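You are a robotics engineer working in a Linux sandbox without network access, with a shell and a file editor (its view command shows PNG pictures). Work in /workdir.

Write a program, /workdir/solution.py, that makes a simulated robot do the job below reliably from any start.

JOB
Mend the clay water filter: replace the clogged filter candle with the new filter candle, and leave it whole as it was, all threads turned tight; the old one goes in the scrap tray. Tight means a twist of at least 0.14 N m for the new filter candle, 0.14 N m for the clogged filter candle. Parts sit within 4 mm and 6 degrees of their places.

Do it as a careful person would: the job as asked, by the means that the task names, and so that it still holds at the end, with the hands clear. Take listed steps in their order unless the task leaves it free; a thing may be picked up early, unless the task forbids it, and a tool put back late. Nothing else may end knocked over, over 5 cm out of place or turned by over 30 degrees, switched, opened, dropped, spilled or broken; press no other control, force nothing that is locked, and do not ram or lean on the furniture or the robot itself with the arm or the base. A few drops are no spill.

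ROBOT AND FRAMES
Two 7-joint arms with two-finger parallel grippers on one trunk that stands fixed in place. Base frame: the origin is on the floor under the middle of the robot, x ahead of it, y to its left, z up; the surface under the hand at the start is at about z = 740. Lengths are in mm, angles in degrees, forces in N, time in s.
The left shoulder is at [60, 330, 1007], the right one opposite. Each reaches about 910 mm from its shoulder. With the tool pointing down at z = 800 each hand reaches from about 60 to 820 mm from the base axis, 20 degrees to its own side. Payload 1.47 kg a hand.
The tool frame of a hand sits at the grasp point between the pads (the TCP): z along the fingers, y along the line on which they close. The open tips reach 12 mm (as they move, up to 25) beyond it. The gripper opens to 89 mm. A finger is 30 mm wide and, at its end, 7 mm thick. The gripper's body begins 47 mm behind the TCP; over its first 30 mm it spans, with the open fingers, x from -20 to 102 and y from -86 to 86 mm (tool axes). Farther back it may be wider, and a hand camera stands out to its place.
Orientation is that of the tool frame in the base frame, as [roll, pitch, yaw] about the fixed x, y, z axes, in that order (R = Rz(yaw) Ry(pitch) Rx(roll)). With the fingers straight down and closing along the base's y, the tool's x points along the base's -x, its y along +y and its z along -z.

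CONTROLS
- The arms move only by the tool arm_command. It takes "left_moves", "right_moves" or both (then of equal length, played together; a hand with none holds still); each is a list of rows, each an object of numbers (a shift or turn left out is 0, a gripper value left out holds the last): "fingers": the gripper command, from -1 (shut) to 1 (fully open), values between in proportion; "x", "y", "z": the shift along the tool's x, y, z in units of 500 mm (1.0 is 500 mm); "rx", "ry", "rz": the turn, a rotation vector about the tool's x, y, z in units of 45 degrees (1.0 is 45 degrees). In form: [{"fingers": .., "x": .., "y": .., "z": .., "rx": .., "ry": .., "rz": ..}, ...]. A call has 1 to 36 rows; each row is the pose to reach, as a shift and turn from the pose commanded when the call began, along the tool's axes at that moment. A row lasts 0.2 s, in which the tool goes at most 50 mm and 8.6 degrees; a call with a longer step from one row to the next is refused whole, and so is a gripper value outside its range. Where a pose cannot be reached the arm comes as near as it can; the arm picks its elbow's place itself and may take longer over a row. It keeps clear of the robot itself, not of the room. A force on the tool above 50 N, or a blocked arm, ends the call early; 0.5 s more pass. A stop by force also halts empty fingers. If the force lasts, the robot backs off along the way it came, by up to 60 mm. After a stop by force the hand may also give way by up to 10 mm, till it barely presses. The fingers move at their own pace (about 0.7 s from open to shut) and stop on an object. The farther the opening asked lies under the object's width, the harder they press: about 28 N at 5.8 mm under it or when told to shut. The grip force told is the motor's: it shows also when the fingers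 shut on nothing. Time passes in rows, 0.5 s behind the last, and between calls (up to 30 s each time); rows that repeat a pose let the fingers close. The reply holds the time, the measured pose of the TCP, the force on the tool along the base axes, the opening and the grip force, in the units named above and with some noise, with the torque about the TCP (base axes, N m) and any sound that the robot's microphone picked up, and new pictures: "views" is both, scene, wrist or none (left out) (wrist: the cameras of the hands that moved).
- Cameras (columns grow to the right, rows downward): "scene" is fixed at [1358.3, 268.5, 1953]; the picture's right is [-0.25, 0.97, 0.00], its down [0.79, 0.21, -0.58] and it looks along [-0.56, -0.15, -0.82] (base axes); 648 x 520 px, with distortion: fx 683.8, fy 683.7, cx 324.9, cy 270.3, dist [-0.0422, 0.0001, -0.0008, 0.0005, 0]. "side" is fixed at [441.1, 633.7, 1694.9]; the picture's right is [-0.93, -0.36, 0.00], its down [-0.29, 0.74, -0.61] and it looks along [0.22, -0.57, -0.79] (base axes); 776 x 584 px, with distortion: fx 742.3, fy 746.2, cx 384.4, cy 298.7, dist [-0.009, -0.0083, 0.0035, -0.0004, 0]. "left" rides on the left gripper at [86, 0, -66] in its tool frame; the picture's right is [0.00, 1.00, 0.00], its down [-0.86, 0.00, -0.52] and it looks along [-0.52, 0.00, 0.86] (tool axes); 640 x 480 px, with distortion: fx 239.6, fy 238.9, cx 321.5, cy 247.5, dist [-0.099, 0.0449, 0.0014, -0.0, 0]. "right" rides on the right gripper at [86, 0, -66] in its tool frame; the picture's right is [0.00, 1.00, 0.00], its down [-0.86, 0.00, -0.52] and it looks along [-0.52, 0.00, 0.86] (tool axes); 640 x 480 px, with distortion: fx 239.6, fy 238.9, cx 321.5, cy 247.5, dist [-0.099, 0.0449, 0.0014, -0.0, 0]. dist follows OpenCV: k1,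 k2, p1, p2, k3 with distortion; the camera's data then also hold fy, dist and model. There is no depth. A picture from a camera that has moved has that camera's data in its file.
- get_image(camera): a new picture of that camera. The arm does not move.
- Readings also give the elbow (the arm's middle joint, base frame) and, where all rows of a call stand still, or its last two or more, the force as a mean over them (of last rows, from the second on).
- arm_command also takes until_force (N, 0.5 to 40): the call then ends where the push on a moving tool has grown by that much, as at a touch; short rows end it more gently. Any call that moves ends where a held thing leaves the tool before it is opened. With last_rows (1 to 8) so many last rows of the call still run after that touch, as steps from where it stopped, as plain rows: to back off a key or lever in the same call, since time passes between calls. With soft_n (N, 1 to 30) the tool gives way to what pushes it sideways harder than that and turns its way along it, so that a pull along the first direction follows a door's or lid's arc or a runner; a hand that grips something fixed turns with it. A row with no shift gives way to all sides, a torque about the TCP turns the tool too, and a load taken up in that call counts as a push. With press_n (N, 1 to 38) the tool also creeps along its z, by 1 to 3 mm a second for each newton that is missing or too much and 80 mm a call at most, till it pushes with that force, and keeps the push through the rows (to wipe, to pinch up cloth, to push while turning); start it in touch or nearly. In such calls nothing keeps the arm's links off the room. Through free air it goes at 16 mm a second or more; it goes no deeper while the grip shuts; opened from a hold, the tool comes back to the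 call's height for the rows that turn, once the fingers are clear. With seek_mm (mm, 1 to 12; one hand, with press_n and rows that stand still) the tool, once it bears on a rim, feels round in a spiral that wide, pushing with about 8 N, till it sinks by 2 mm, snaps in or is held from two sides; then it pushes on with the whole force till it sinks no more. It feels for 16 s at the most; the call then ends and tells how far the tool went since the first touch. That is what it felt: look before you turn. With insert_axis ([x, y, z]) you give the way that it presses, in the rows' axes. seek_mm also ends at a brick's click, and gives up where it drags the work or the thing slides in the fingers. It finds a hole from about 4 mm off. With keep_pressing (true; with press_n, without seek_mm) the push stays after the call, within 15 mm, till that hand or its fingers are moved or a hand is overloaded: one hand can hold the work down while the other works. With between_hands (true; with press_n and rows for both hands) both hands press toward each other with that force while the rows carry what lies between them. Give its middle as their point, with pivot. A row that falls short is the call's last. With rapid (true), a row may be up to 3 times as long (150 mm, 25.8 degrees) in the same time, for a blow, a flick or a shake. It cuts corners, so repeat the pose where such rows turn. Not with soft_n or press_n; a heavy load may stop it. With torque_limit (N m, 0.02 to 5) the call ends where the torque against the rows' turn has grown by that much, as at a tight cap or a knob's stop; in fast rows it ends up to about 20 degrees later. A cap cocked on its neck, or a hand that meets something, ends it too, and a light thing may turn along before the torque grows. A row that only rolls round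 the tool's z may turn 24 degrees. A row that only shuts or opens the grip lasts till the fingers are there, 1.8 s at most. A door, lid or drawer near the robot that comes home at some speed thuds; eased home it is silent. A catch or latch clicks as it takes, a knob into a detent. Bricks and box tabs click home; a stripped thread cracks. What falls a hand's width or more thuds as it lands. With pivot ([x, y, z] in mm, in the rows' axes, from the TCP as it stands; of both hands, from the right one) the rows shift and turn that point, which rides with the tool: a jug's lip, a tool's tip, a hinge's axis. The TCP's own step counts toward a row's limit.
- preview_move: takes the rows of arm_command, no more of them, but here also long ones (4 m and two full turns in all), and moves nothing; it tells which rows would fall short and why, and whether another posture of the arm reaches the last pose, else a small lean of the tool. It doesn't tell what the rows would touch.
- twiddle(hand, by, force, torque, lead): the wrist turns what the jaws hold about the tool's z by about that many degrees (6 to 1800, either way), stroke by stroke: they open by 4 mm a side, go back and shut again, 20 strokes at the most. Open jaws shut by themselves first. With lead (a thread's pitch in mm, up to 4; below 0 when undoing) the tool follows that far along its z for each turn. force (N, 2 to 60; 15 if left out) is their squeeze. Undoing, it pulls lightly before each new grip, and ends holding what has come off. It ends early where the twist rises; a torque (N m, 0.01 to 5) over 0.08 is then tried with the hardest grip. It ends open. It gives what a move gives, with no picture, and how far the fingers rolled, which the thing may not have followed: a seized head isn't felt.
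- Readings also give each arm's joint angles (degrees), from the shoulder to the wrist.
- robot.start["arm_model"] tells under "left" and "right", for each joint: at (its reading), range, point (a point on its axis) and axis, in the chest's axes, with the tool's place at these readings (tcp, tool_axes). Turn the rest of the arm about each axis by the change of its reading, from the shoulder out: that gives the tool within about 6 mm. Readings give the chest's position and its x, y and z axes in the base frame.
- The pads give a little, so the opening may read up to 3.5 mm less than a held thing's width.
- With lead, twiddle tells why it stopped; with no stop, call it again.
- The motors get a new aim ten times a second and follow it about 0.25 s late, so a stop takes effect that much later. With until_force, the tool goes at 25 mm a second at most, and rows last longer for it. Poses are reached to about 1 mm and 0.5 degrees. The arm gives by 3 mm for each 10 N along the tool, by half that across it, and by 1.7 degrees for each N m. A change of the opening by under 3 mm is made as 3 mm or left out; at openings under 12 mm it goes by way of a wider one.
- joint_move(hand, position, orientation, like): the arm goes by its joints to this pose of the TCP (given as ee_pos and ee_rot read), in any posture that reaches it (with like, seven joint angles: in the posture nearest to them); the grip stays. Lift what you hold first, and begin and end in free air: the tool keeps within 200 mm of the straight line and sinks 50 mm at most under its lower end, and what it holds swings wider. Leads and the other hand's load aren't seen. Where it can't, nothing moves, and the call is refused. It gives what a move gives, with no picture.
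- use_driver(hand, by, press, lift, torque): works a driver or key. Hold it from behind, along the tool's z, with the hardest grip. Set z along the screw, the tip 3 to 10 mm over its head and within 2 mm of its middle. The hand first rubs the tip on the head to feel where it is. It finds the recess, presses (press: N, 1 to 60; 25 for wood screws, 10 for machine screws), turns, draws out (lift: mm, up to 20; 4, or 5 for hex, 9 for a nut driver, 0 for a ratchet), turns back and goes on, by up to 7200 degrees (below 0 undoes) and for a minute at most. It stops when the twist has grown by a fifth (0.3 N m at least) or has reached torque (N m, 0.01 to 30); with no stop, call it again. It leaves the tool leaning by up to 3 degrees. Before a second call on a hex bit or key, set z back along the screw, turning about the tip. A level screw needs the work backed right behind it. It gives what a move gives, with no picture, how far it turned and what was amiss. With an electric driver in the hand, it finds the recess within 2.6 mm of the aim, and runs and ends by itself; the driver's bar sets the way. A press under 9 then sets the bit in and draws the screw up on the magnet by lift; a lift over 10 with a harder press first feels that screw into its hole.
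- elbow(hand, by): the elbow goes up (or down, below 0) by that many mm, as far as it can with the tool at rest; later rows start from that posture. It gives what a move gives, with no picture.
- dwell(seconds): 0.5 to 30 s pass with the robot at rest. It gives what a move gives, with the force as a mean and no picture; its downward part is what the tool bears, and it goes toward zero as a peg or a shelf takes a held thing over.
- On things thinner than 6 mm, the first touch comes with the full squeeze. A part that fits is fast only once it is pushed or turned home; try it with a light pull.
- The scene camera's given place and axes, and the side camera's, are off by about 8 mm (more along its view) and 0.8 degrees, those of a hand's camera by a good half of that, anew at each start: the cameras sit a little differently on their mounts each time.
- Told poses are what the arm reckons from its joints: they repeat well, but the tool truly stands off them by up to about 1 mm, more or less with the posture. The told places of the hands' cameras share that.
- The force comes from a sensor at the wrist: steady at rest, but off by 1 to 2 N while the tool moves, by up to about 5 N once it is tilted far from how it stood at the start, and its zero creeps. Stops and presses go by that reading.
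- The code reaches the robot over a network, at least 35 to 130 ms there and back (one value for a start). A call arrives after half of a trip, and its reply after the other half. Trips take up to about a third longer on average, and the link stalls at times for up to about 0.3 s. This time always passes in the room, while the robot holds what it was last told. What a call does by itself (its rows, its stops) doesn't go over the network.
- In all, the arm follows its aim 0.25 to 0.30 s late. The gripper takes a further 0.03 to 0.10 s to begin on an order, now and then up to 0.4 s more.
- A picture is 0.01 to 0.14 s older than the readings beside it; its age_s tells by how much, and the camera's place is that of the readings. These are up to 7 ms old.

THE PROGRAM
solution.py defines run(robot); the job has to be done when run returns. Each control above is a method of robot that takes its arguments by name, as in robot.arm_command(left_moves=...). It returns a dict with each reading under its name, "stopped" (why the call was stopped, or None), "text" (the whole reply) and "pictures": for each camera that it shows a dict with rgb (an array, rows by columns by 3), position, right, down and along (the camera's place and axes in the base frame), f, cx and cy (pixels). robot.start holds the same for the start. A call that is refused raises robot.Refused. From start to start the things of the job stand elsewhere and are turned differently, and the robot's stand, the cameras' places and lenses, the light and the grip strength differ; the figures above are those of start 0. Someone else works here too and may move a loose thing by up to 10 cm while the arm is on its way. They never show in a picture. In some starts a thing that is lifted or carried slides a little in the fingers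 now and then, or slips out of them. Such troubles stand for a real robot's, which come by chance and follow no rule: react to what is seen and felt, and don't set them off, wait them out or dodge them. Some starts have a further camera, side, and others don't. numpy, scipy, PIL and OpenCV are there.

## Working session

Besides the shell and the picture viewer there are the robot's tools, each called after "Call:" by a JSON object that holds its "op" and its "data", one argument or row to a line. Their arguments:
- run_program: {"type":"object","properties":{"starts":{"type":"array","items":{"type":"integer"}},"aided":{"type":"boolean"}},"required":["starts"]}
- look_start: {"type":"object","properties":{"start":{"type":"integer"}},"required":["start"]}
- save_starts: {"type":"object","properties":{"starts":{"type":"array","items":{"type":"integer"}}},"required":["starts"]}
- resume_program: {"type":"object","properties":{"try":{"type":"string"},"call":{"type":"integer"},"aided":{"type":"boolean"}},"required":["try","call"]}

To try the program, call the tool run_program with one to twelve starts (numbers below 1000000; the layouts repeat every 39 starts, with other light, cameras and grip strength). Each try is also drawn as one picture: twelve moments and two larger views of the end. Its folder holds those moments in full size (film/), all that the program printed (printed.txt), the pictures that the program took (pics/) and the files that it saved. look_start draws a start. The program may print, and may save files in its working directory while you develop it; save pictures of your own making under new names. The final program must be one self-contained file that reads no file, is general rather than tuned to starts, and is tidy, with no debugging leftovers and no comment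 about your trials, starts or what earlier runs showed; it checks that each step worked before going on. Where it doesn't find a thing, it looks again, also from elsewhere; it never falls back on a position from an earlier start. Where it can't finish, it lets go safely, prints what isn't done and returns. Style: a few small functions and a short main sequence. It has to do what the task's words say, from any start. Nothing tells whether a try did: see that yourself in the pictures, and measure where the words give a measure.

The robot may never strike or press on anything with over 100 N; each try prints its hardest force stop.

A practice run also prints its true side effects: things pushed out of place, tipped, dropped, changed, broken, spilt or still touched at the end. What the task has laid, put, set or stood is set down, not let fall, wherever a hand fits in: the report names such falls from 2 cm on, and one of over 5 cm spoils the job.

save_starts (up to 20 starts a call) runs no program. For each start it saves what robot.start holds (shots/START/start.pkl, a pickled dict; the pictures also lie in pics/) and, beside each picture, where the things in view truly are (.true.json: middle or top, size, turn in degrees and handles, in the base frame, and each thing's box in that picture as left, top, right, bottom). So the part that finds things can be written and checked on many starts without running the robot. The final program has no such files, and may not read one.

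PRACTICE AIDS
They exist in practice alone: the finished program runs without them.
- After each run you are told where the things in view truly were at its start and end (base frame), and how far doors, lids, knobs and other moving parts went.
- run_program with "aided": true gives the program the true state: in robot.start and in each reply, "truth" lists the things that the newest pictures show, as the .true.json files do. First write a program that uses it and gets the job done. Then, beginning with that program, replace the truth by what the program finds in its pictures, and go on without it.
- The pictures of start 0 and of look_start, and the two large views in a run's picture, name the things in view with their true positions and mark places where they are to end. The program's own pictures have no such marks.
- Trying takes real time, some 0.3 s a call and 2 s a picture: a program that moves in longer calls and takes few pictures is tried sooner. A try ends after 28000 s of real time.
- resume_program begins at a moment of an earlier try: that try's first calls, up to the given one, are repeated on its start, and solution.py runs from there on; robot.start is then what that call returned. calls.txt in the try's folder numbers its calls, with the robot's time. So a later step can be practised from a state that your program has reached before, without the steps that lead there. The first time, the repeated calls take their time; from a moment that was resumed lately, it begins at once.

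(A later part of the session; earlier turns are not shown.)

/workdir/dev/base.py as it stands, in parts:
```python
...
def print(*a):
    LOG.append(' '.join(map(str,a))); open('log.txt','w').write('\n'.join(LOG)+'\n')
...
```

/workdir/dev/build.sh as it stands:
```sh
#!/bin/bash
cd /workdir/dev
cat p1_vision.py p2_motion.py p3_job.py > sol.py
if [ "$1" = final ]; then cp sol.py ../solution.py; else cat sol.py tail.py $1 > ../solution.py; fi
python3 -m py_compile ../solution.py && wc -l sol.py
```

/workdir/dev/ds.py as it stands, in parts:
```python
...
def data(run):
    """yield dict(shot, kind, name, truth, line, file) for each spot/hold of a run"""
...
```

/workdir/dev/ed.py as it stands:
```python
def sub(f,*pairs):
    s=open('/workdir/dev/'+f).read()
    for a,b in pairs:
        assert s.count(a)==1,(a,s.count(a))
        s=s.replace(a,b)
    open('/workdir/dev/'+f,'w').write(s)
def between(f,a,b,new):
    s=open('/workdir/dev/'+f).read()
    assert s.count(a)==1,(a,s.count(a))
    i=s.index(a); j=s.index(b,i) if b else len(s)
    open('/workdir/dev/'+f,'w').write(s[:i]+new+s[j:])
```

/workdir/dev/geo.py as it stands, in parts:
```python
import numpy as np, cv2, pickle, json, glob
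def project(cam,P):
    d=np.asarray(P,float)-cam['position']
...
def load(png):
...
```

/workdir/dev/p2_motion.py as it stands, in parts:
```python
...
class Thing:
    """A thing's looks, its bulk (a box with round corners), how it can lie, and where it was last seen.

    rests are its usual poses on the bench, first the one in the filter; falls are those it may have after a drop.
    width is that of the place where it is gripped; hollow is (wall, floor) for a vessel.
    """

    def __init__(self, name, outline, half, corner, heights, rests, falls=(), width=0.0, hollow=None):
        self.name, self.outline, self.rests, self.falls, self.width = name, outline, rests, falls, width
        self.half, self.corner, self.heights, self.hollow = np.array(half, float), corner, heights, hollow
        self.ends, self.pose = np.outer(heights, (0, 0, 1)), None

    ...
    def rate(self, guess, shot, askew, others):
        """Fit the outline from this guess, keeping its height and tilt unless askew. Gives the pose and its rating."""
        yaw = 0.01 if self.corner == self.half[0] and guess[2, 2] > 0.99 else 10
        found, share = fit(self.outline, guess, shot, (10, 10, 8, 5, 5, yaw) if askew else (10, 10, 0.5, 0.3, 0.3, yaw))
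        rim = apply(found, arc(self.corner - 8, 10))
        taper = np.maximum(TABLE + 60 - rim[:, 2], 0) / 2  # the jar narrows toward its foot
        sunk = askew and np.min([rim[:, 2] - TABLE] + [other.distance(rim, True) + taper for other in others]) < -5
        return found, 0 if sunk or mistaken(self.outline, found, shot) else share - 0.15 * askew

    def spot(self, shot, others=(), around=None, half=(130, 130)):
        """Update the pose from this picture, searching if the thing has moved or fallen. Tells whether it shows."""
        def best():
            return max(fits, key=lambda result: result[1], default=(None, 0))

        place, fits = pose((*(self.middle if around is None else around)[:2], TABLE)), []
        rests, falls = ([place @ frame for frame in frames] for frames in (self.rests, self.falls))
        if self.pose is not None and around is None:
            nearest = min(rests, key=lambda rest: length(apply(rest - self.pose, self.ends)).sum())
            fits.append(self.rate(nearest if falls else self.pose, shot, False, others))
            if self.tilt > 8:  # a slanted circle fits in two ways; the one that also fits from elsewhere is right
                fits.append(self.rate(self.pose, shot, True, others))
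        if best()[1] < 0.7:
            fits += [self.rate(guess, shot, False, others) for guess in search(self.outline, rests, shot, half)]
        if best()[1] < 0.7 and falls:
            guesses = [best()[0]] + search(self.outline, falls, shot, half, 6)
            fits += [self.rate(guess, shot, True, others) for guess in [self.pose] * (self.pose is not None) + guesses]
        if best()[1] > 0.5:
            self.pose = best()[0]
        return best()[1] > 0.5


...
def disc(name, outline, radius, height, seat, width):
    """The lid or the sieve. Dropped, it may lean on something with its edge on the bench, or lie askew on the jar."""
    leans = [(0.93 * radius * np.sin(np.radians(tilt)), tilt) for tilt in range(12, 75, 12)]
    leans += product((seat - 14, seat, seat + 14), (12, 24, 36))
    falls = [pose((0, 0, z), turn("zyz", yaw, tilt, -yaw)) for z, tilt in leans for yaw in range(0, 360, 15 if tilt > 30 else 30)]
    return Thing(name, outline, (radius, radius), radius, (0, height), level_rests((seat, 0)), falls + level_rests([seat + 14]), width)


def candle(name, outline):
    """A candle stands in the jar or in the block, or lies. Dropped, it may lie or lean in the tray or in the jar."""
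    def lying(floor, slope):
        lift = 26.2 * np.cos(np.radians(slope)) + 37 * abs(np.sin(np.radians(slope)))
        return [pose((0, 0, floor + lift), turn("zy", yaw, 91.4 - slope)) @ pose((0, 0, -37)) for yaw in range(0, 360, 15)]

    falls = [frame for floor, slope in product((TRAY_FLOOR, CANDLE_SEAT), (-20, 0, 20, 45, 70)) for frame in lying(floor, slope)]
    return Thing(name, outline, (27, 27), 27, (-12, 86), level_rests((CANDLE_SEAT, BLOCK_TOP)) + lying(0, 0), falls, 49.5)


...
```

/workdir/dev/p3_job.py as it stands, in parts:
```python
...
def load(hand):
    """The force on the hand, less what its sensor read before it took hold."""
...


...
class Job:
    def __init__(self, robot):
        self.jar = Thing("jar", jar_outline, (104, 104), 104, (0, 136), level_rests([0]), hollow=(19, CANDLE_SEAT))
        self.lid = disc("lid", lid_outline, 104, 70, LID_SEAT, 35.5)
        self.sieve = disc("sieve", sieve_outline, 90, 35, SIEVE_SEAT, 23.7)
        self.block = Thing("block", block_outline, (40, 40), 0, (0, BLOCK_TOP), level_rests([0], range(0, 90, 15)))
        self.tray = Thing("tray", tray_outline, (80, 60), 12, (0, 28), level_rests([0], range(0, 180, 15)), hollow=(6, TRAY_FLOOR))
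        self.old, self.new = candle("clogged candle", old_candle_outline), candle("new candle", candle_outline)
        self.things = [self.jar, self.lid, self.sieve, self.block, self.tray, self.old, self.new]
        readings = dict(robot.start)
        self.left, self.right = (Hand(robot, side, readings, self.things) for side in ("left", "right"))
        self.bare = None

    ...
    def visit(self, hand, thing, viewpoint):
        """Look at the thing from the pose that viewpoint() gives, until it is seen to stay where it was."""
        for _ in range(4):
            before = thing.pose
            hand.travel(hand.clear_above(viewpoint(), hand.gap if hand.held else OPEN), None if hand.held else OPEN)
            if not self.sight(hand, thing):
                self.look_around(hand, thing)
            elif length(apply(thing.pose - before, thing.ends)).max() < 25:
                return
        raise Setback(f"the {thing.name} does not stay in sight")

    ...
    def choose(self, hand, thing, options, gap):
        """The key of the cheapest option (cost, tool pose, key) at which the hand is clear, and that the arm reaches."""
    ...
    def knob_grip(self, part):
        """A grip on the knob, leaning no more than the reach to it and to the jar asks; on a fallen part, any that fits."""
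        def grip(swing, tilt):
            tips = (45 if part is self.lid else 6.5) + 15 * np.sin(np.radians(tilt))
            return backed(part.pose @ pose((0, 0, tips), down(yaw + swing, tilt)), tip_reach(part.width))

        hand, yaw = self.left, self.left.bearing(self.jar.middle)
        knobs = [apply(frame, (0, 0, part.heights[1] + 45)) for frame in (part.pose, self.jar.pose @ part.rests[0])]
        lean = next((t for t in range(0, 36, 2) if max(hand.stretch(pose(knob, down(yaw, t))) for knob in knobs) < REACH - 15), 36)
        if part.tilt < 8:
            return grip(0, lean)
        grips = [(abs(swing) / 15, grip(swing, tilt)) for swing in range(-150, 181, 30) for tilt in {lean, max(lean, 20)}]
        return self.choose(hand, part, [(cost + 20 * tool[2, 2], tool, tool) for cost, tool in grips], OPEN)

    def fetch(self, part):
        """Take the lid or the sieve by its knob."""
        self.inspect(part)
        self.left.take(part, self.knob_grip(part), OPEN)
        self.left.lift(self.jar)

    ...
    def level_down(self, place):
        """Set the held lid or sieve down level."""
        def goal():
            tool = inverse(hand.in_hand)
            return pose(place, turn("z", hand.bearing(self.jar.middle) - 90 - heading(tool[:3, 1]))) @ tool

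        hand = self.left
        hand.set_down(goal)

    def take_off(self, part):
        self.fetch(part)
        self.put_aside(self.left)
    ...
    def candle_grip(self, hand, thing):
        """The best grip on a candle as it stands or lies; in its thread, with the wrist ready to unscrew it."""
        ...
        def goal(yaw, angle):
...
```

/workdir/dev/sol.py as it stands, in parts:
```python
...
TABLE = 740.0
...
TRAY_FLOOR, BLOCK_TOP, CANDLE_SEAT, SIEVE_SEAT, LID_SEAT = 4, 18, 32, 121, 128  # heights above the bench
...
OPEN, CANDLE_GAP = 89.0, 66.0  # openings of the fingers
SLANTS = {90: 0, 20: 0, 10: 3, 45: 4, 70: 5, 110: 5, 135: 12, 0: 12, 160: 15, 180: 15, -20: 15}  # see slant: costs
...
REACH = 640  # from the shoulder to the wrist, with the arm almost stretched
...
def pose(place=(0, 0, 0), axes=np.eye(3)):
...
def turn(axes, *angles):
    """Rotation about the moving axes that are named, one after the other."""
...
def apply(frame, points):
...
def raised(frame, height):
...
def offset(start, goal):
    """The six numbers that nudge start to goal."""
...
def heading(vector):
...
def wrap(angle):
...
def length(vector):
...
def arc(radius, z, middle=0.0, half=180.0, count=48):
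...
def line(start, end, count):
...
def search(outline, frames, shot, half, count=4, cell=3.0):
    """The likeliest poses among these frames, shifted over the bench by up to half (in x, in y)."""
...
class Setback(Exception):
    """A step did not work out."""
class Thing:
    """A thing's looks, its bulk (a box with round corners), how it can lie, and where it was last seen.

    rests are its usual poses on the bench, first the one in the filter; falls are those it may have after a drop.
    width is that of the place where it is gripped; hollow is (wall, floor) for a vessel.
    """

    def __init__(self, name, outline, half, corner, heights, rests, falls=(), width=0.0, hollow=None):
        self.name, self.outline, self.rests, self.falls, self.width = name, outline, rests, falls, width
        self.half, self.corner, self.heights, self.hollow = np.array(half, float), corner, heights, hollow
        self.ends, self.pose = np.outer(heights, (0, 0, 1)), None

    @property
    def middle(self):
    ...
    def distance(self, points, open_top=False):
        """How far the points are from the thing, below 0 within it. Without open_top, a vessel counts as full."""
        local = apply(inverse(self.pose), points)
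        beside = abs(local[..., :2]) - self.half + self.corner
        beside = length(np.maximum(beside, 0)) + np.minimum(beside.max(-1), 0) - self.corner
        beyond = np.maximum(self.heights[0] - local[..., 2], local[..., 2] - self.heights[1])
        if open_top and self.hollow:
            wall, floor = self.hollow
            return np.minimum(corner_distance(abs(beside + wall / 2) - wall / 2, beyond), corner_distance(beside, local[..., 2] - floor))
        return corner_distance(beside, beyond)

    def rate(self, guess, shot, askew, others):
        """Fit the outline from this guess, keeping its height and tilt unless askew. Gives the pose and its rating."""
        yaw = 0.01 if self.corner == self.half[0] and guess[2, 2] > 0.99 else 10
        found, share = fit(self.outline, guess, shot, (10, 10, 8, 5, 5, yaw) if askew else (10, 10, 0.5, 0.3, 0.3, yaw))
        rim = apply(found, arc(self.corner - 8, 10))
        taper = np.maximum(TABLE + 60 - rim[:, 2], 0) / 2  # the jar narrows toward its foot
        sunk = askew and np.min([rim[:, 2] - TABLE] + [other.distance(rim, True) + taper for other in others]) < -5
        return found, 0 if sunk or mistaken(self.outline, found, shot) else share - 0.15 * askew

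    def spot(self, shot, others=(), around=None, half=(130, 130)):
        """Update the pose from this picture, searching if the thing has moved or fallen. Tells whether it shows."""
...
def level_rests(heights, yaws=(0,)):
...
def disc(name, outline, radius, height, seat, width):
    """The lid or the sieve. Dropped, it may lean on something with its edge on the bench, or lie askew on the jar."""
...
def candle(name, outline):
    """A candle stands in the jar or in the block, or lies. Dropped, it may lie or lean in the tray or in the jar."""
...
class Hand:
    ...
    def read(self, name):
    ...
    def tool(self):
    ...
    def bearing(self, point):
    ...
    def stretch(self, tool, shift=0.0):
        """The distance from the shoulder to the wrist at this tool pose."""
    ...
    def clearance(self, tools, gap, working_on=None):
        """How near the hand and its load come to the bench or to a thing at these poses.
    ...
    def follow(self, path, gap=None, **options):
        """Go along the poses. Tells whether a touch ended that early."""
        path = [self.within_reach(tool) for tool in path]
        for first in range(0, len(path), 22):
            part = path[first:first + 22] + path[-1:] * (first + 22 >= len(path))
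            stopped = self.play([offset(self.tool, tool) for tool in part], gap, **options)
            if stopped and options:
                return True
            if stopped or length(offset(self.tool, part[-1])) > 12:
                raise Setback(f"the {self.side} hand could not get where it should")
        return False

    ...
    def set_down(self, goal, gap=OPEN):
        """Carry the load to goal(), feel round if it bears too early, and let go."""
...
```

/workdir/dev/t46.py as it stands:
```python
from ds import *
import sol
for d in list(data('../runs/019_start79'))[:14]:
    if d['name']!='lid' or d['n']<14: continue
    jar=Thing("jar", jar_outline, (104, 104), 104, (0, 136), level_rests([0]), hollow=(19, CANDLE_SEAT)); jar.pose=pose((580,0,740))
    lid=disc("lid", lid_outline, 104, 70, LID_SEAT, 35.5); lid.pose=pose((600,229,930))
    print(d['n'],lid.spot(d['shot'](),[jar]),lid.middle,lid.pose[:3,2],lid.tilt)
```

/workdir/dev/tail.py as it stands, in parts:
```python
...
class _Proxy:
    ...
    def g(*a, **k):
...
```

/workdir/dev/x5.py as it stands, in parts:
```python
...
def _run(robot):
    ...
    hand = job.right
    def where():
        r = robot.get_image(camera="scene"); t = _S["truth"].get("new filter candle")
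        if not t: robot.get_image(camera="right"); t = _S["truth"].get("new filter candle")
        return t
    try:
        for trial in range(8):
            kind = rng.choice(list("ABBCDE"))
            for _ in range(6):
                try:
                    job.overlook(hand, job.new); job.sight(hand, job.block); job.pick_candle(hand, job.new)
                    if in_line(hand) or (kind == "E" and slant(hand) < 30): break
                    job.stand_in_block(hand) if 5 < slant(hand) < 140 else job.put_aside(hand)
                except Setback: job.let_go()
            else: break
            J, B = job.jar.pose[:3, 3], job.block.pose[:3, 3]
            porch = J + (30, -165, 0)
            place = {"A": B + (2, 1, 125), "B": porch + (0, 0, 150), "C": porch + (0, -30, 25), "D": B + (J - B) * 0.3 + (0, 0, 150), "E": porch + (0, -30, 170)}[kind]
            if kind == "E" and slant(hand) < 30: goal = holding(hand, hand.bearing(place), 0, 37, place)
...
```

```bash
cd /workdir/dev; python3 - <<'E'
from ed import *
sub('p2_motion.py',
('''    width is that of the place where it is gripped; hollow is (wall, floor) for a vessel.
''','''    width is that of the place where it is gripped; hollow is (wall, floor, how much its foot narrows) for a vessel.
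'''),
('''            wall, floor = self.hollow
''','''            wall, floor, taper = self.hollow
            beside += taper * np.clip(1 - local[..., 2] / 60, 0, 1) ** 2
'''),
('''        taper = np.maximum(TABLE + 60 - rim[:, 2], 0) / 2  # the jar narrows toward its foot
        sunk = askew and np.min([rim[:, 2] - TABLE] + [other.distance(rim, True) + taper for other in others]) < -5
''','''        free = np.min([rim[:, 2] - TABLE] + [other.distance(rim, True) for other in others])
        sunk = free < -5 and (askew or found[2, 3] < TABLE + 30)
'''),
('length(offset(self.tool, part[-1])) > 12','length(offset(self.tool, part[-1])) > 16'))
sub('p3_job.py',('hollow=(19, CANDLE_SEAT)','hollow=(19, CANDLE_SEAT, 28)'),('hollow=(6, TRAY_FLOOR)','hollow=(6, TRAY_FLOOR, 0)'))
E
./build.sh; sed -i 's/hollow=(19, CANDLE_SEAT)/hollow=(19, CANDLE_SEAT, 28)/' t46.py; python3 t46.py | head -5; cat > t47.py <<'E'
import pickle,sol
from sol import *
from multiprocessing import Pool
class R: start=pickle.load(open('/workdir/shots/38/start.pkl','rb'))
job=Job(R); job.jar.pose=pose((630,0,740))
def one(a):
    gap,side,along,yaw=a; sol.CANDLE_GAP=gap
    job.old.pose=pose((630,0,798),turn('z',yaw))@pose((along,side,0),turn('y',91.4))@pose((0,0,-37))
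    try: job.candle_grip(job.right,job.old); return 1
    except Setback: return 0
with Pool(2) as p:
  for gap in (66,58):
    print(gap)
    for along in (-24,-12,0,12,24):
        print(along,[sum(p.map(one,[(gap,side,along,y) for y in (0,90,180,270)])) if np.hypot(side+25,abs(along)+43)<90 else '-' for side in (0,10,20,25,30,35,40)])
E
time python3 t47.py
```

```text
1121 sol.py
16 True [606.83 178.19 790.95] [ 0.05 -0.09  0.99] 6.0908984756863624
18 True [602.07 183.92 786.16] [ 0. -0.  1.] 0.15114662886368468
20 True [604.25 176.65 775.  ] [0. 0. 1.] 0.0373705569806512
22 False [600. 229. 965.] [0. 0. 1.] 0.0
24 True [610.03 187.25 783.46] [ 0.08 -0.03  1.  ] 4.757886810000191
66
-24 [3, 3, 3, 3, 3, 3, '-']
-12 [4, 4, 4, 3, 4, 4, 0]
0 [4, 4, 3, 3, 3, 3, 0]
12 [4, 3, 3, 3, 3, 3, 0]
24 [4, 4, 3, 3, 3, 3, '-']
58
-24 [4, 4, 4, 4, 3, 3, '-']
-12 [4, 4, 4, 4, 4, 4, 3]
0 [4, 4, 4, 3, 3, 3, 3]
12 [4, 4, 3, 3, 3, 3, 3]
24 [4, 4, 4, 3, 3, 3, '-']
real	0m16.854s
user	0m30.420s
sys	0m0.128s
```

```bash
cd /workdir/dev; grep "spot new" ../runs/024_start5/log.txt | tail -2 | cut -c60-230; cat > t47.py <<'E'
import pickle,sol
from sol import *
from multiprocessing import Pool
class R: start=pickle.load(open('/workdir/shots/38/start.pkl','rb'))
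job=Job(R); S0=dict(SLANTS); rng=np.random.default_rng(1); C=[]
while len(C)<60:
    side,along=rng.uniform(-42,42),rng.uniform(-30,30)
    if max(np.hypot(abs(side)+24,along+49),np.hypot(abs(side)+27,along-37),np.hypot(abs(side)+6,along-49))<82: C.append((side,along,rng.uniform(0,360),rng.choice([580,580,630,680]),rng.choice([-100,-50,0,0,50])))
def one(a):
    gap,extra,(side,along,yaw,x,y)=a; sol.CANDLE_GAP=gap; sol.SLANTS={**S0,**{e:15 for e in extra}}; job.jar.pose=pose((x,y,740))
    job.old.pose=pose((x,y,798),turn('z',yaw))@pose((along,side,0),turn('y',91.4))@pose((0,0,-37)); r=[]
    for h in sorted((job.right,job.left),key=lambda h:length(h.shoulder-job.old.middle)):
        try: job.candle_grip(h,job.old); r.append(1)
        except Setback: r.append(0)
    return r[0],max(r)
with Pool(2) as p:
  for gap,extra in ((66,()),(60,()),(66,(-35,148)),(60,(-35,148)),(60,(-30,-45,148,-12,168))):
    r=np.array(p.map(one,[(gap,extra,c) for c in C])); print(gap,extra,r.mean(0))
  print([np.round(c).tolist() for c,x in zip(C,r) if not x[0]])
E
time python3 t47.py
```

```text
 0.51, 0.51, 0.33, 0.35, 0.35, 0.59, 0.16, 0.21] [569.6 -33.8 766.3] ax[0.187, -0.982, -0.024] yaw 100.8 T[587.0, -33.0, 797.0] y11.0 t91
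[0.171, -0.985, -0.025] yaw 99.8 T[587.0, -33.0, 797.0] y11.0 t91
66 () [0.86666667 0.9       ]
60 () [0.93333333 0.96666667]
66 (-35, 148) [0.86666667 0.9       ]
60 (-35, 148) [0.93333333 0.96666667]
60 (-30, -45, 148, -12, 168) [0.95       0.98333333]
[[-26.0, -25.0, 308.0, 630.0, 50.0], [-29.0, -1.0, 322.0, 680.0, 0.0], [27.0, -20.0, 135.0, 680.0, -50.0]]
real	0m35.925s
user	1m9.625s
sys	0m0.074s
```

```bash
cd /workdir/dev; cat > t48.py <<'E'
from ds import *
from multiprocessing import Pool
def one(a):
    run,J,name=a; out=[]
    for d in data(run):
        if d['name']!=name or d['kind']!='spot' or d['truth'] is None or abs(d['truth'][2]-798)>2: continue
        jar=Thing("jar", jar_outline, (104, 104), 104, (0, 136), level_rests([0]), hollow=(19, CANDLE_SEAT,28)); jar.pose=pose((*J,740))
        c=candle(name,candle_outline if name[0]=='n' else old_candle_outline); c.pose=pose((*J,900)); sh=d['shot']()
        out.append(f"{run[8:]} {d['n']} {c.spot(sh,[jar])} {c.middle-d['truth']} {heading(c.pose[:3,2]):.0f} {c.tilt:.0f} T{d['yaw']+90}")
    return out[:7]
with Pool(2) as p:
    for r in p.map(one,[('../runs/025_start38',(630,0),'clogged candle'),('../runs/024_start5',(580,0),'new candle'),('../runs/025_start17',(580,0),'new candle')]): print(*r,sep='\n')
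E
python3 t48.py
```

```text
025_start38 86 True [-0.56 -0.74 -1.38] -102 90 T78.0
025_start38 88 False [ 14.  27. 139.] 0 0 T78.0
025_start38 90 True [-0.76  0.72  0.96] -103 92 T78.0
025_start38 92 True [-29.86 -50.86 -31.83] 79 91 T78.0
025_start38 97 True [-2.48  0.22 -1.53] -103 91 T78.0
025_start38 99 True [-26.97 -40.59 -31.85] 81 91 T78.0
025_start38 103 True [-2.05  0.02 -1.1 ] -102 91 T78.0
024_start5 166 False [ -7.  33. 140.] 0 0 T101.0
024_start5 168 False [ -7.  33. 140.] 0 0 T101.0
024_start5 170 False [ -7.  33. 140.] 0 0 T101.0
024_start5 172 False [ -7.  33. 140.] 0 0 T101.0
024_start5 177 True [0.18 0.98 1.58] -78 89 T101.0
024_start5 179 False [ -7.  33. 140.] 0 0 T101.0
024_start5 183 True [0.29 0.74 1.82] -78 89 T101.0
025_start17 182 True [1.54 0.13 6.57] 108 112 T101.0
025_start17 184 True [1.29 0.87 4.52] 103 93 T101.0
025_start17 186 True [1.62 0.93 4.71] 104 93 T101.0
025_start17 188 True [0.83 1.12 2.67] 101 88 T101.0
```

```bash
cd /workdir/dev; python3 - <<'E'
from ed import *
sub('p2_motion.py',
('''        rim = apply(found, arc(self.corner - 8, 10))
        free = np.min([rim[:, 2] - TABLE] + [other.distance(rim, True) for other in others])
''','''        core = apply(found, np.vstack([arc(self.corner - 8, 10), line((0, 0, 10), self.ends[1], 4)]))
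        free = np.min([core[:, 2] - TABLE] + [other.distance(core, True) for other in others])
'''),
('''        rests, falls = ([place @ frame for frame in frames] for frames in (self.rests, self.falls))
''','''        rests, *falls = ([place @ frame for frame in frames] for frames in (self.rests, *self.falls))
'''),
('''            guesses = [best()[0]] + search(self.outline, falls, shot, half, 6)
''','''            guesses = [best()[0]] + [guess for frames in falls for guess in search(self.outline, frames, shot, half)]
'''),
('''falls are those it may have after a drop.''','''falls are sets of poses after a drop.'''))
between('p2_motion.py','''    leans = [(0.93''','def candle(','''    aside = [(0.93 * radius * np.sin(np.radians(tilt)), tilt) for tilt in range(12, 75, 12)]
    on_jar = [(seat + 14, 0), *product((seat - 14, seat, seat + 14), (12, 24, 36))]
    falls = [[pose((0, 0, z), turn("zyz", yaw, tilt, -yaw)) for z, tilt in leans for yaw in range(0, 360, 15 if tilt > 30 else 30)]
             for leans in (aside, on_jar)]
    return Thing(name, outline, (radius, radius), radius, (0, height), level_rests((seat, 0)), falls, width)


''')
sub('p2_motion.py',('''    falls = [frame for floor, slope in product((TRAY_FLOOR, CANDLE_SEAT), (-20, 0, 20, 45, 70)) for frame in lying(floor, slope)]
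''','''    falls = [[frame for slope in (-20, 0, 20, 45, 70) for frame in lying(floor, slope)] for floor in (TRAY_FLOOR, CANDLE_SEAT)]
'''))
E
./build.sh; time python3 t48.py
```

```text
1122 sol.py
025_start38 86 True [-0.56 -0.74 -1.38] -102 90 T78.0
025_start38 88 False [ 14.  27. 139.] 0 0 T78.0
025_start38 90 True [-1.45  1.03 -0.38] -103 92 T78.0
025_start38 92 True [ -5.23 -18.95  -0.25] 78 91 T78.0
025_start38 97 True [-2.48  0.22 -1.53] -103 91 T78.0
025_start38 99 True [-1.78  0.26 -0.41] -103 91 T78.0
025_start38 103 True [-2.05  0.02 -1.1 ] -102 91 T78.0
024_start5 166 True [0.3  0.53 3.44] -79 91 T101.0
024_start5 168 True [-0.22  1.2  -0.36] -78 89 T101.0
024_start5 170 True [ 0.72 -0.12  2.42] -79 92 T101.0
024_start5 172 True [1.63 0.07 4.73] -79 91 T101.0
024_start5 177 True [0.14 0.85 1.41] -78 89 T101.0
024_start5 179 True [0.24 1.42 2.27] -78 89 T101.0
024_start5 183 True [0.29 0.74 1.82] -78 89 T101.0
025_start17 182 True [ 1.25 -1.23  4.08] 103 90 T101.0
025_start17 184 True [1.29 0.87 4.52] 103 93 T101.0
025_start17 186 True [1.62 0.93 4.71] 104 93 T101.0
025_start17 188 True [0.83 1.12 2.67] 101 88 T101.0
real	0m22.960s
user	0m37.862s
sys	0m0.120s
```

```bash
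cd /workdir/dev; cat > t49.py <<'E'
from ds import *
import sol,v2_sol
from multiprocessing import Pool
def one(run):
    out=[]; L=open(run+'/log.txt').read(); m=re.search(r'spot filter True.*?T\[(.*?)\]',L) or re.search(r'spot lid True.*?T\[(.*?)\]',L)
    if not m: return out
    J=np.array(m[1].split(','),float)[:2]; last=None
    for d in data(run):
        if d['kind']!='spot' or d['truth'] is None or d['name'] not in('lid','sieve','new candle','clogged candle'): continue
        t=d['truth']
        if min(abs(t[2]-z) for z in {'l':(903,775),'s':(878,757)}.get(d['name'][0],(809,795,766)))<2 or t[2]<700: continue
        if last is not None and length(last[0]-t)<3 and last[1]>=2: continue
        last=(t,last[1]+1 if last is not None and length(last[0]-t)<3 else 1); sh=d['shot'](); r=[]
        for S in (v2_sol,sol):
            jar=S.Thing("jar", S.jar_outline, (104, 104), 104, (0, 136), level_rests([0]), hollow=(19,32,28)[:2+(S is sol)]); jar.pose=pose((*J,740))
            c={'l':lambda:S.disc("lid",S.lid_outline,104,70,128,35.5),'s':lambda:S.disc("sieve",S.sieve_outline,90,35,121,23.7),'n':lambda:S.candle('n',S.candle_outline),'c':lambda:S.candle('c',S.old_candle_outline)}[d['name'][0]]()
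            c.pose=pose((t[0]+30,t[1]-20,950)); r.append(length(c.middle-t) if c.spot(sh,[jar]) else -1)
        out.append((d['name'],run[8:],d['n'],t[2],d['tilt'],*np.round(r,0)))
    return out
with Pool(2) as p: R=[x for r in p.map(one,sorted(glob.glob('../runs/01[01234]_start*')+glob.glob('../runs/02[4-9]_start*')),1) for x in r]
for k in('lid','sieve','new candle','clogged candle'):
    v=np.array([r[5:] for r in R if r[0]==k]); print(k,len(v),'good',((v>=0)&(v<12)).sum(0),'none',(v<0).sum(0),'wrong',(v>=12).sum(0))
for r in R:
    if 0<=r[5]<12 and not 0<=r[6]<12: print(*r)
E
time python3 t49.py
```

```text
lid 41 good [18 18] none [20 20] wrong [3 3]
sieve 37 good [24 24] none [11 11] wrong [2 2]
new candle 34 good [28 31] none [0 0] wrong [6 3]
clogged candle 123 good [114 115] none [4 4] wrong [5 4]
real	5m29.605s
user	10m47.977s
sys	0m1.130s
```

```bash
cd /workdir/dev; python3 - <<'E'
from ed import *
sub('p3_job.py',
('''leaning no more than the reach to it and to the jar asks; on a fallen part, any that fits."""''','''leaning no more than the reach to it and to the jar asks; failing that, any that fits."""'''),
('''        if part.tilt < 8:
            return grip(0, lean)
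        grips = [(abs(swing) / 15, grip(swing, tilt)) for swing in range(-150, 181, 30) for tilt in {lean, max(lean, 20)}]
        return self.choose(hand, part, [(cost + 20 * tool[2, 2], tool, tool) for cost, tool in grips], OPEN)
''','''        if part.tilt < 8 and hand.clearance([grip(0, lean)], part.width + 30, part) > 6:
            return grip(0, lean)
        grips = [(abs(swing) / 15 + 10 * (tilt < lean), grip(swing, tilt))
                 for swing in range(-165, 181, 15) for tilt in {0, lean, max(lean, 20)}]
        return self.choose(hand, part, [(cost + 20 * tool[2, 2], tool, tool) for cost, tool in grips], part.width + 30)
'''),
('self.knob_grip(part), OPEN)','self.knob_grip(part), part.width + 30)'),
('''        hand = self.left
        hand.set_down(goal)
''','''        hand = self.left
        if hand.stretch(raised(goal(), 10)) > REACH:
            raise Setback(f"the place for the {hand.held.name} is out of reach with this grip")
        hand.set_down(goal)
'''),
('''    for _ in range(4):
        try:
            step(''','''    for _ in range(6):
        try:
            step('''))
E
./build.sh; cat > t50.py <<'E'
import pickle,sol
from sol import *
class R:
    start=pickle.load(open('/workdir/shots/38/start.pkl','rb'))
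    def preview_move(**k): return {}
job=Job(R); h=job.left
for part,dists in((job.sieve,(168,180,195)),(job.lid,(185,200))):
  for J in((580,0),(630,-50),(680,-100),(580,50),(680,0)):
    job.jar.pose=pose((*J,740)); job.lid.pose=job.sieve.pose=None; s=''
    for d in dists:
      for a in (40,60,80,100):
        part.pose=pose(turn('z',a)@(d,0,0)+(*J,740))
        try: g=job.knob_grip(part); s+=f' {wrap(heading(g[:3,1])+90-h.bearing(job.jar.middle)):.0f}/{np.degrees(np.arccos(min(1,-g[2,2]))):.0f}/{h.clearance([g],part.width+30,part):.0f}'
        except Setback: s+=' --'
      s+=' |'
    print(part.name,J,s)
E
python3 t50.py
```

```text
1125 sol.py
sieve (580, 0)  -45/20/11 -15/20/11 -0/20/11 15/20/11 | 0/0/10 0/0/6 0/0/10 15/0/10 | -0/2/10 0/0/10 0/0/10 0/0/10 |
sieve (630, -50)  -30/20/9 -15/20/11 0/20/11 15/20/11 | -30/20/11 0/4/7 0/4/10 15/4/10 | 0/16/11 0/4/10 0/4/10 0/4/10 |
sieve (680, -100)  -- -15/20/11 0/18/11 15/20/11 | -15/34/11 0/18/11 0/18/11 0/18/11 | 0/36/11 0/18/11 0/18/11 0/18/11 |
sieve (580, 50)  -45/20/11 -30/20/11 0/20/11 15/20/11 | 0/0/10 0/0/6 0/0/10 0/0/7 | 0/0/10 0/0/10 0/0/10 0/0/10 |
sieve (680, 0)  -30/22/5 -30/20/11 -0/20/11 15/20/11 | -30/24/11 0/8/6 0/8/10 0/8/10 | 0/26/11 0/10/10 0/8/10 0/8/10 |
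lid (580, 0)  -0/2/8 -15/20/24 0/0/12 0/0/7 | -0/4/22 0/0/20 0/0/26 0/0/20 |
lid (630, -50)  -30/20/20 0/6/7 0/6/17 0/6/13 | 0/18/16 0/6/21 0/6/32 0/6/25 |
lid (680, -100)  -15/34/13 0/22/13 0/22/33 0/22/38 | 0/36/13 0/22/27 0/22/47 0/22/50 |
lid (580, 50)  0/0/11 -30/20/35 0/0/10 0/0/13 | 0/0/26 0/0/20 0/0/24 0/0/26 |
lid (680, 0)  -- -30/20/35 0/10/16 0/10/25 | 0/28/11 0/12/21 0/10/31 0/10/37 |
```

```bash
cd /workdir; ls; ls dev; wc -l dev/p1_vision.py dev/p2_motion.py dev/p3_job.py; cat dev/build.sh; cat dev/tail.py; ls runs | tail -5
```

```text
__pycache__
dev
pics
runs
shots
solution.py
start0
base.py
build.sh
ch1.py
ch2.py
ds.py
e1.py
ed.py
fing.py
geo.py
lg.sh
list.py
m1.png
m2.png
mock.py
mock2.py
mont.py
p1_old.py
p1_vision.py
p2_motion.py
p3_job.py
ref.npy
sol.py
sol_new.py
t1.py
t10.py
t11.py
t12.py
t13.py
t14.py
t15.py
t16.py
t17.py
t18.py
t19.py
t2.py
t20.py
t21.py
t22.py
t23.py
t24.py
t25.py
t26.py
t27.py
t28.py
t29.py
t3.py
t30.py
t31.py
t32.py
t33.py
t34.py
t35.py
t36.py
t37.py
t38.py
t39.py
t4.py
t40.py
t41.py
t42.py
t43.py
t44.py
t45.py
t46.py
t47.py
t48.py
t49.py
t5.py
t50.py
t6.py
t7.py
t8.py
t9.py
tail.py
v1
v2_sol.py
x1.py
x2.py
x3.py
x4.py
x5.py
x6.py
z.png
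z2.png
  357 dev/p1_vision.py
  335 dev/p2_motion.py
  433 dev/p3_job.py
 1125 total
#!/bin/bash
cd /workdir/dev
cat p1_vision.py p2_motion.py p3_job.py > sol.py
if [ "$1" = final ]; then cp sol.py ../solution.py; else cat sol.py tail.py $1 > ../solution.py; fi
python3 -m py_compile ../solution.py && wc -l sol.py


# ================================================================ development logging
import os, time, traceback
_LOG = open("log.txt", "w")
_S = {"truth": {}, "n": 0}
_NAMES = {"jar": "upper filter jar", "filter": "upper filter jar", "lid": "clay lid", "sieve": "filter sieve", "block": "candle block", "tray": "scrap tray",
          "clogged candle": "clogged filter candle", "new candle": "new filter candle"}
_f = lambda v: "[" + " ".join(f"{x:.1f}" for x in np.ravel(v)) + "]"
def _log(*a): print(*a, file=_LOG, flush=True)
def _truth(thing):
    t = _S["truth"].get(_NAMES[thing.name])
    return f"T{t['centre']} y{t['yaw']} t{t['tilt']}" if t else ""
_CAP, _MAXSET = 620, 4
class _Stop(Exception): pass
class _Proxy:
    def __init__(s, robot): s._r = robot; s.start = robot.start; s.Refused = robot.Refused
    def __getattr__(s, name):
        def call(**kw):
            _S["n"] += 1
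            if _S.get("t", 0) > _CAP or _S.get("setbacks", 0) > _MAXSET: raise _Stop()
            try: r = getattr(s._r, name)(**kw)
            except s.Refused as e: _log("REFUSED", name, e); raise
            tr = r.get("truth"); _S["t"] = r.get("time_s", _S.get("t", 0))
            if tr is not None and name == "get_image": _S["truth"] = {t["name"]: t for t in (tr["things"] if isinstance(tr, dict) else tr)}
            k = "left" if "left_moves" in kw or kw.get("camera") == "left" else "right"
            if name == "preview_move": _log(f"#{_S['n']} preview", r["text"][:150].replace("\n", " ")); return r
            if name == "get_image": _log(f"#{_S['n']} image {k}", "" if k + "_ee_pos" in r else "no readings"); return r
            opt = {a: b for a, b in kw.items() if not a.endswith("_moves")}
            extra = [l[:140] for l in r["text"].split("\n") if not l.startswith(("left_", "right_", "time_s", "chest")) and "joints allow" not in l and "so far" not in l and l != r["stopped"]]
            _log(f"#{_S['n']} [{r['time_s']:.0f}] {k[0]} n{len(kw.get(k + '_moves', []))} {opt or ''} p{_f(r[k + '_ee_pos'])} r{_f(r[k + '_ee_rot'])} F{_f(r[k + '_wrist_force'])} Mz{r[k + '_moment'][2]} g{r[k + '_finger_gap']}"
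                 f" q7 {r[k + '_joint angles'][6]:.0f} q{np.round(r[k + '_joint angles'][:6]).astype(int).tolist()}", (r["stopped"] or "")[:110], extra or "")
            return r
        return call
_fit = fit
def fit(*a, **k):
    r = _fit(*a, **k); _S.setdefault("shares", []).append(round(float(r[1]), 2)); return r
_spot = Thing.spot
def _spot2(self, *a, **k):
    _S["shares"] = []; ok = _spot(self, *a, **k)
    _log("   spot", self.name, ok, _S["shares"], "" if self.pose is None else f"{_f(self.middle)} ax{np.round(self.pose[:3, 2], 3).tolist()} yaw {heading(self.pose[:3, 0]):.1f}", _truth(self)); return ok
Thing.spot = _spot2
_hold = Hand.check_hold
def _hold2(self, *a, **k):
    _S["shares"] = []; b = self.in_hand; r = _hold(self, *a, **k)
    _log("   hold", self.held.name, _S["shares"], "change", _f(offset(np.eye(4), self.in_hand @ inverse(b))), _f(self.held.middle), f"tilt {np.degrees(np.arccos(self.held.pose[2, 2])):.1f}", _truth(self.held)); return r
Hand.check_hold = _hold2
def _wrap(cls, name):
    f = getattr(cls, name) if cls else globals()[name]
    def g(*a, **k):
        _log(">", name, *[x.name for x in a if isinstance(x, Thing)])
        try: r = f(*a, **k)
        except Setback as e:
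            if not getattr(e, "seen", 0): e.seen = 1; _S["setbacks"] = _S.get("setbacks", 0) + 1; _log("! SETBACK", name, e)
            raise
        if isinstance(r, (float, bool, np.bool_, tuple, int)): _log("<", name, r)
        return r
    setattr(cls, name, g) if cls else globals().__setitem__(name, g)
for _n in "survey look_around take_off put_back scrap_old fit_new pick_candle lay_candle stand_in_block screw_in let_go put_aside".split(): _wrap(Job, _n)
for _n in "take touch_down".split(): _wrap(Hand, _n)
for _n in "unscrew tighten thread_holds".split(): _wrap(None, _n)
_init = Hand.__init__
def _init2(self, *a):
    _init(self, *a); _log("MOUNT", self.side[0], *np.round(self.mount.ravel(), 5), *np.round(self.tool.ravel(), 5))
Hand.__init__ = _init2
_run = run
def run(robot):
    try: _run(_Proxy(robot))
    except _Stop: _log("CAPPED"); print("CAPPED")
    except Exception: _log(traceback.format_exc()); print(traceback.format_exc()[-900:])
025_start19
025_start20
025_start21
025_start22
025_start38
```

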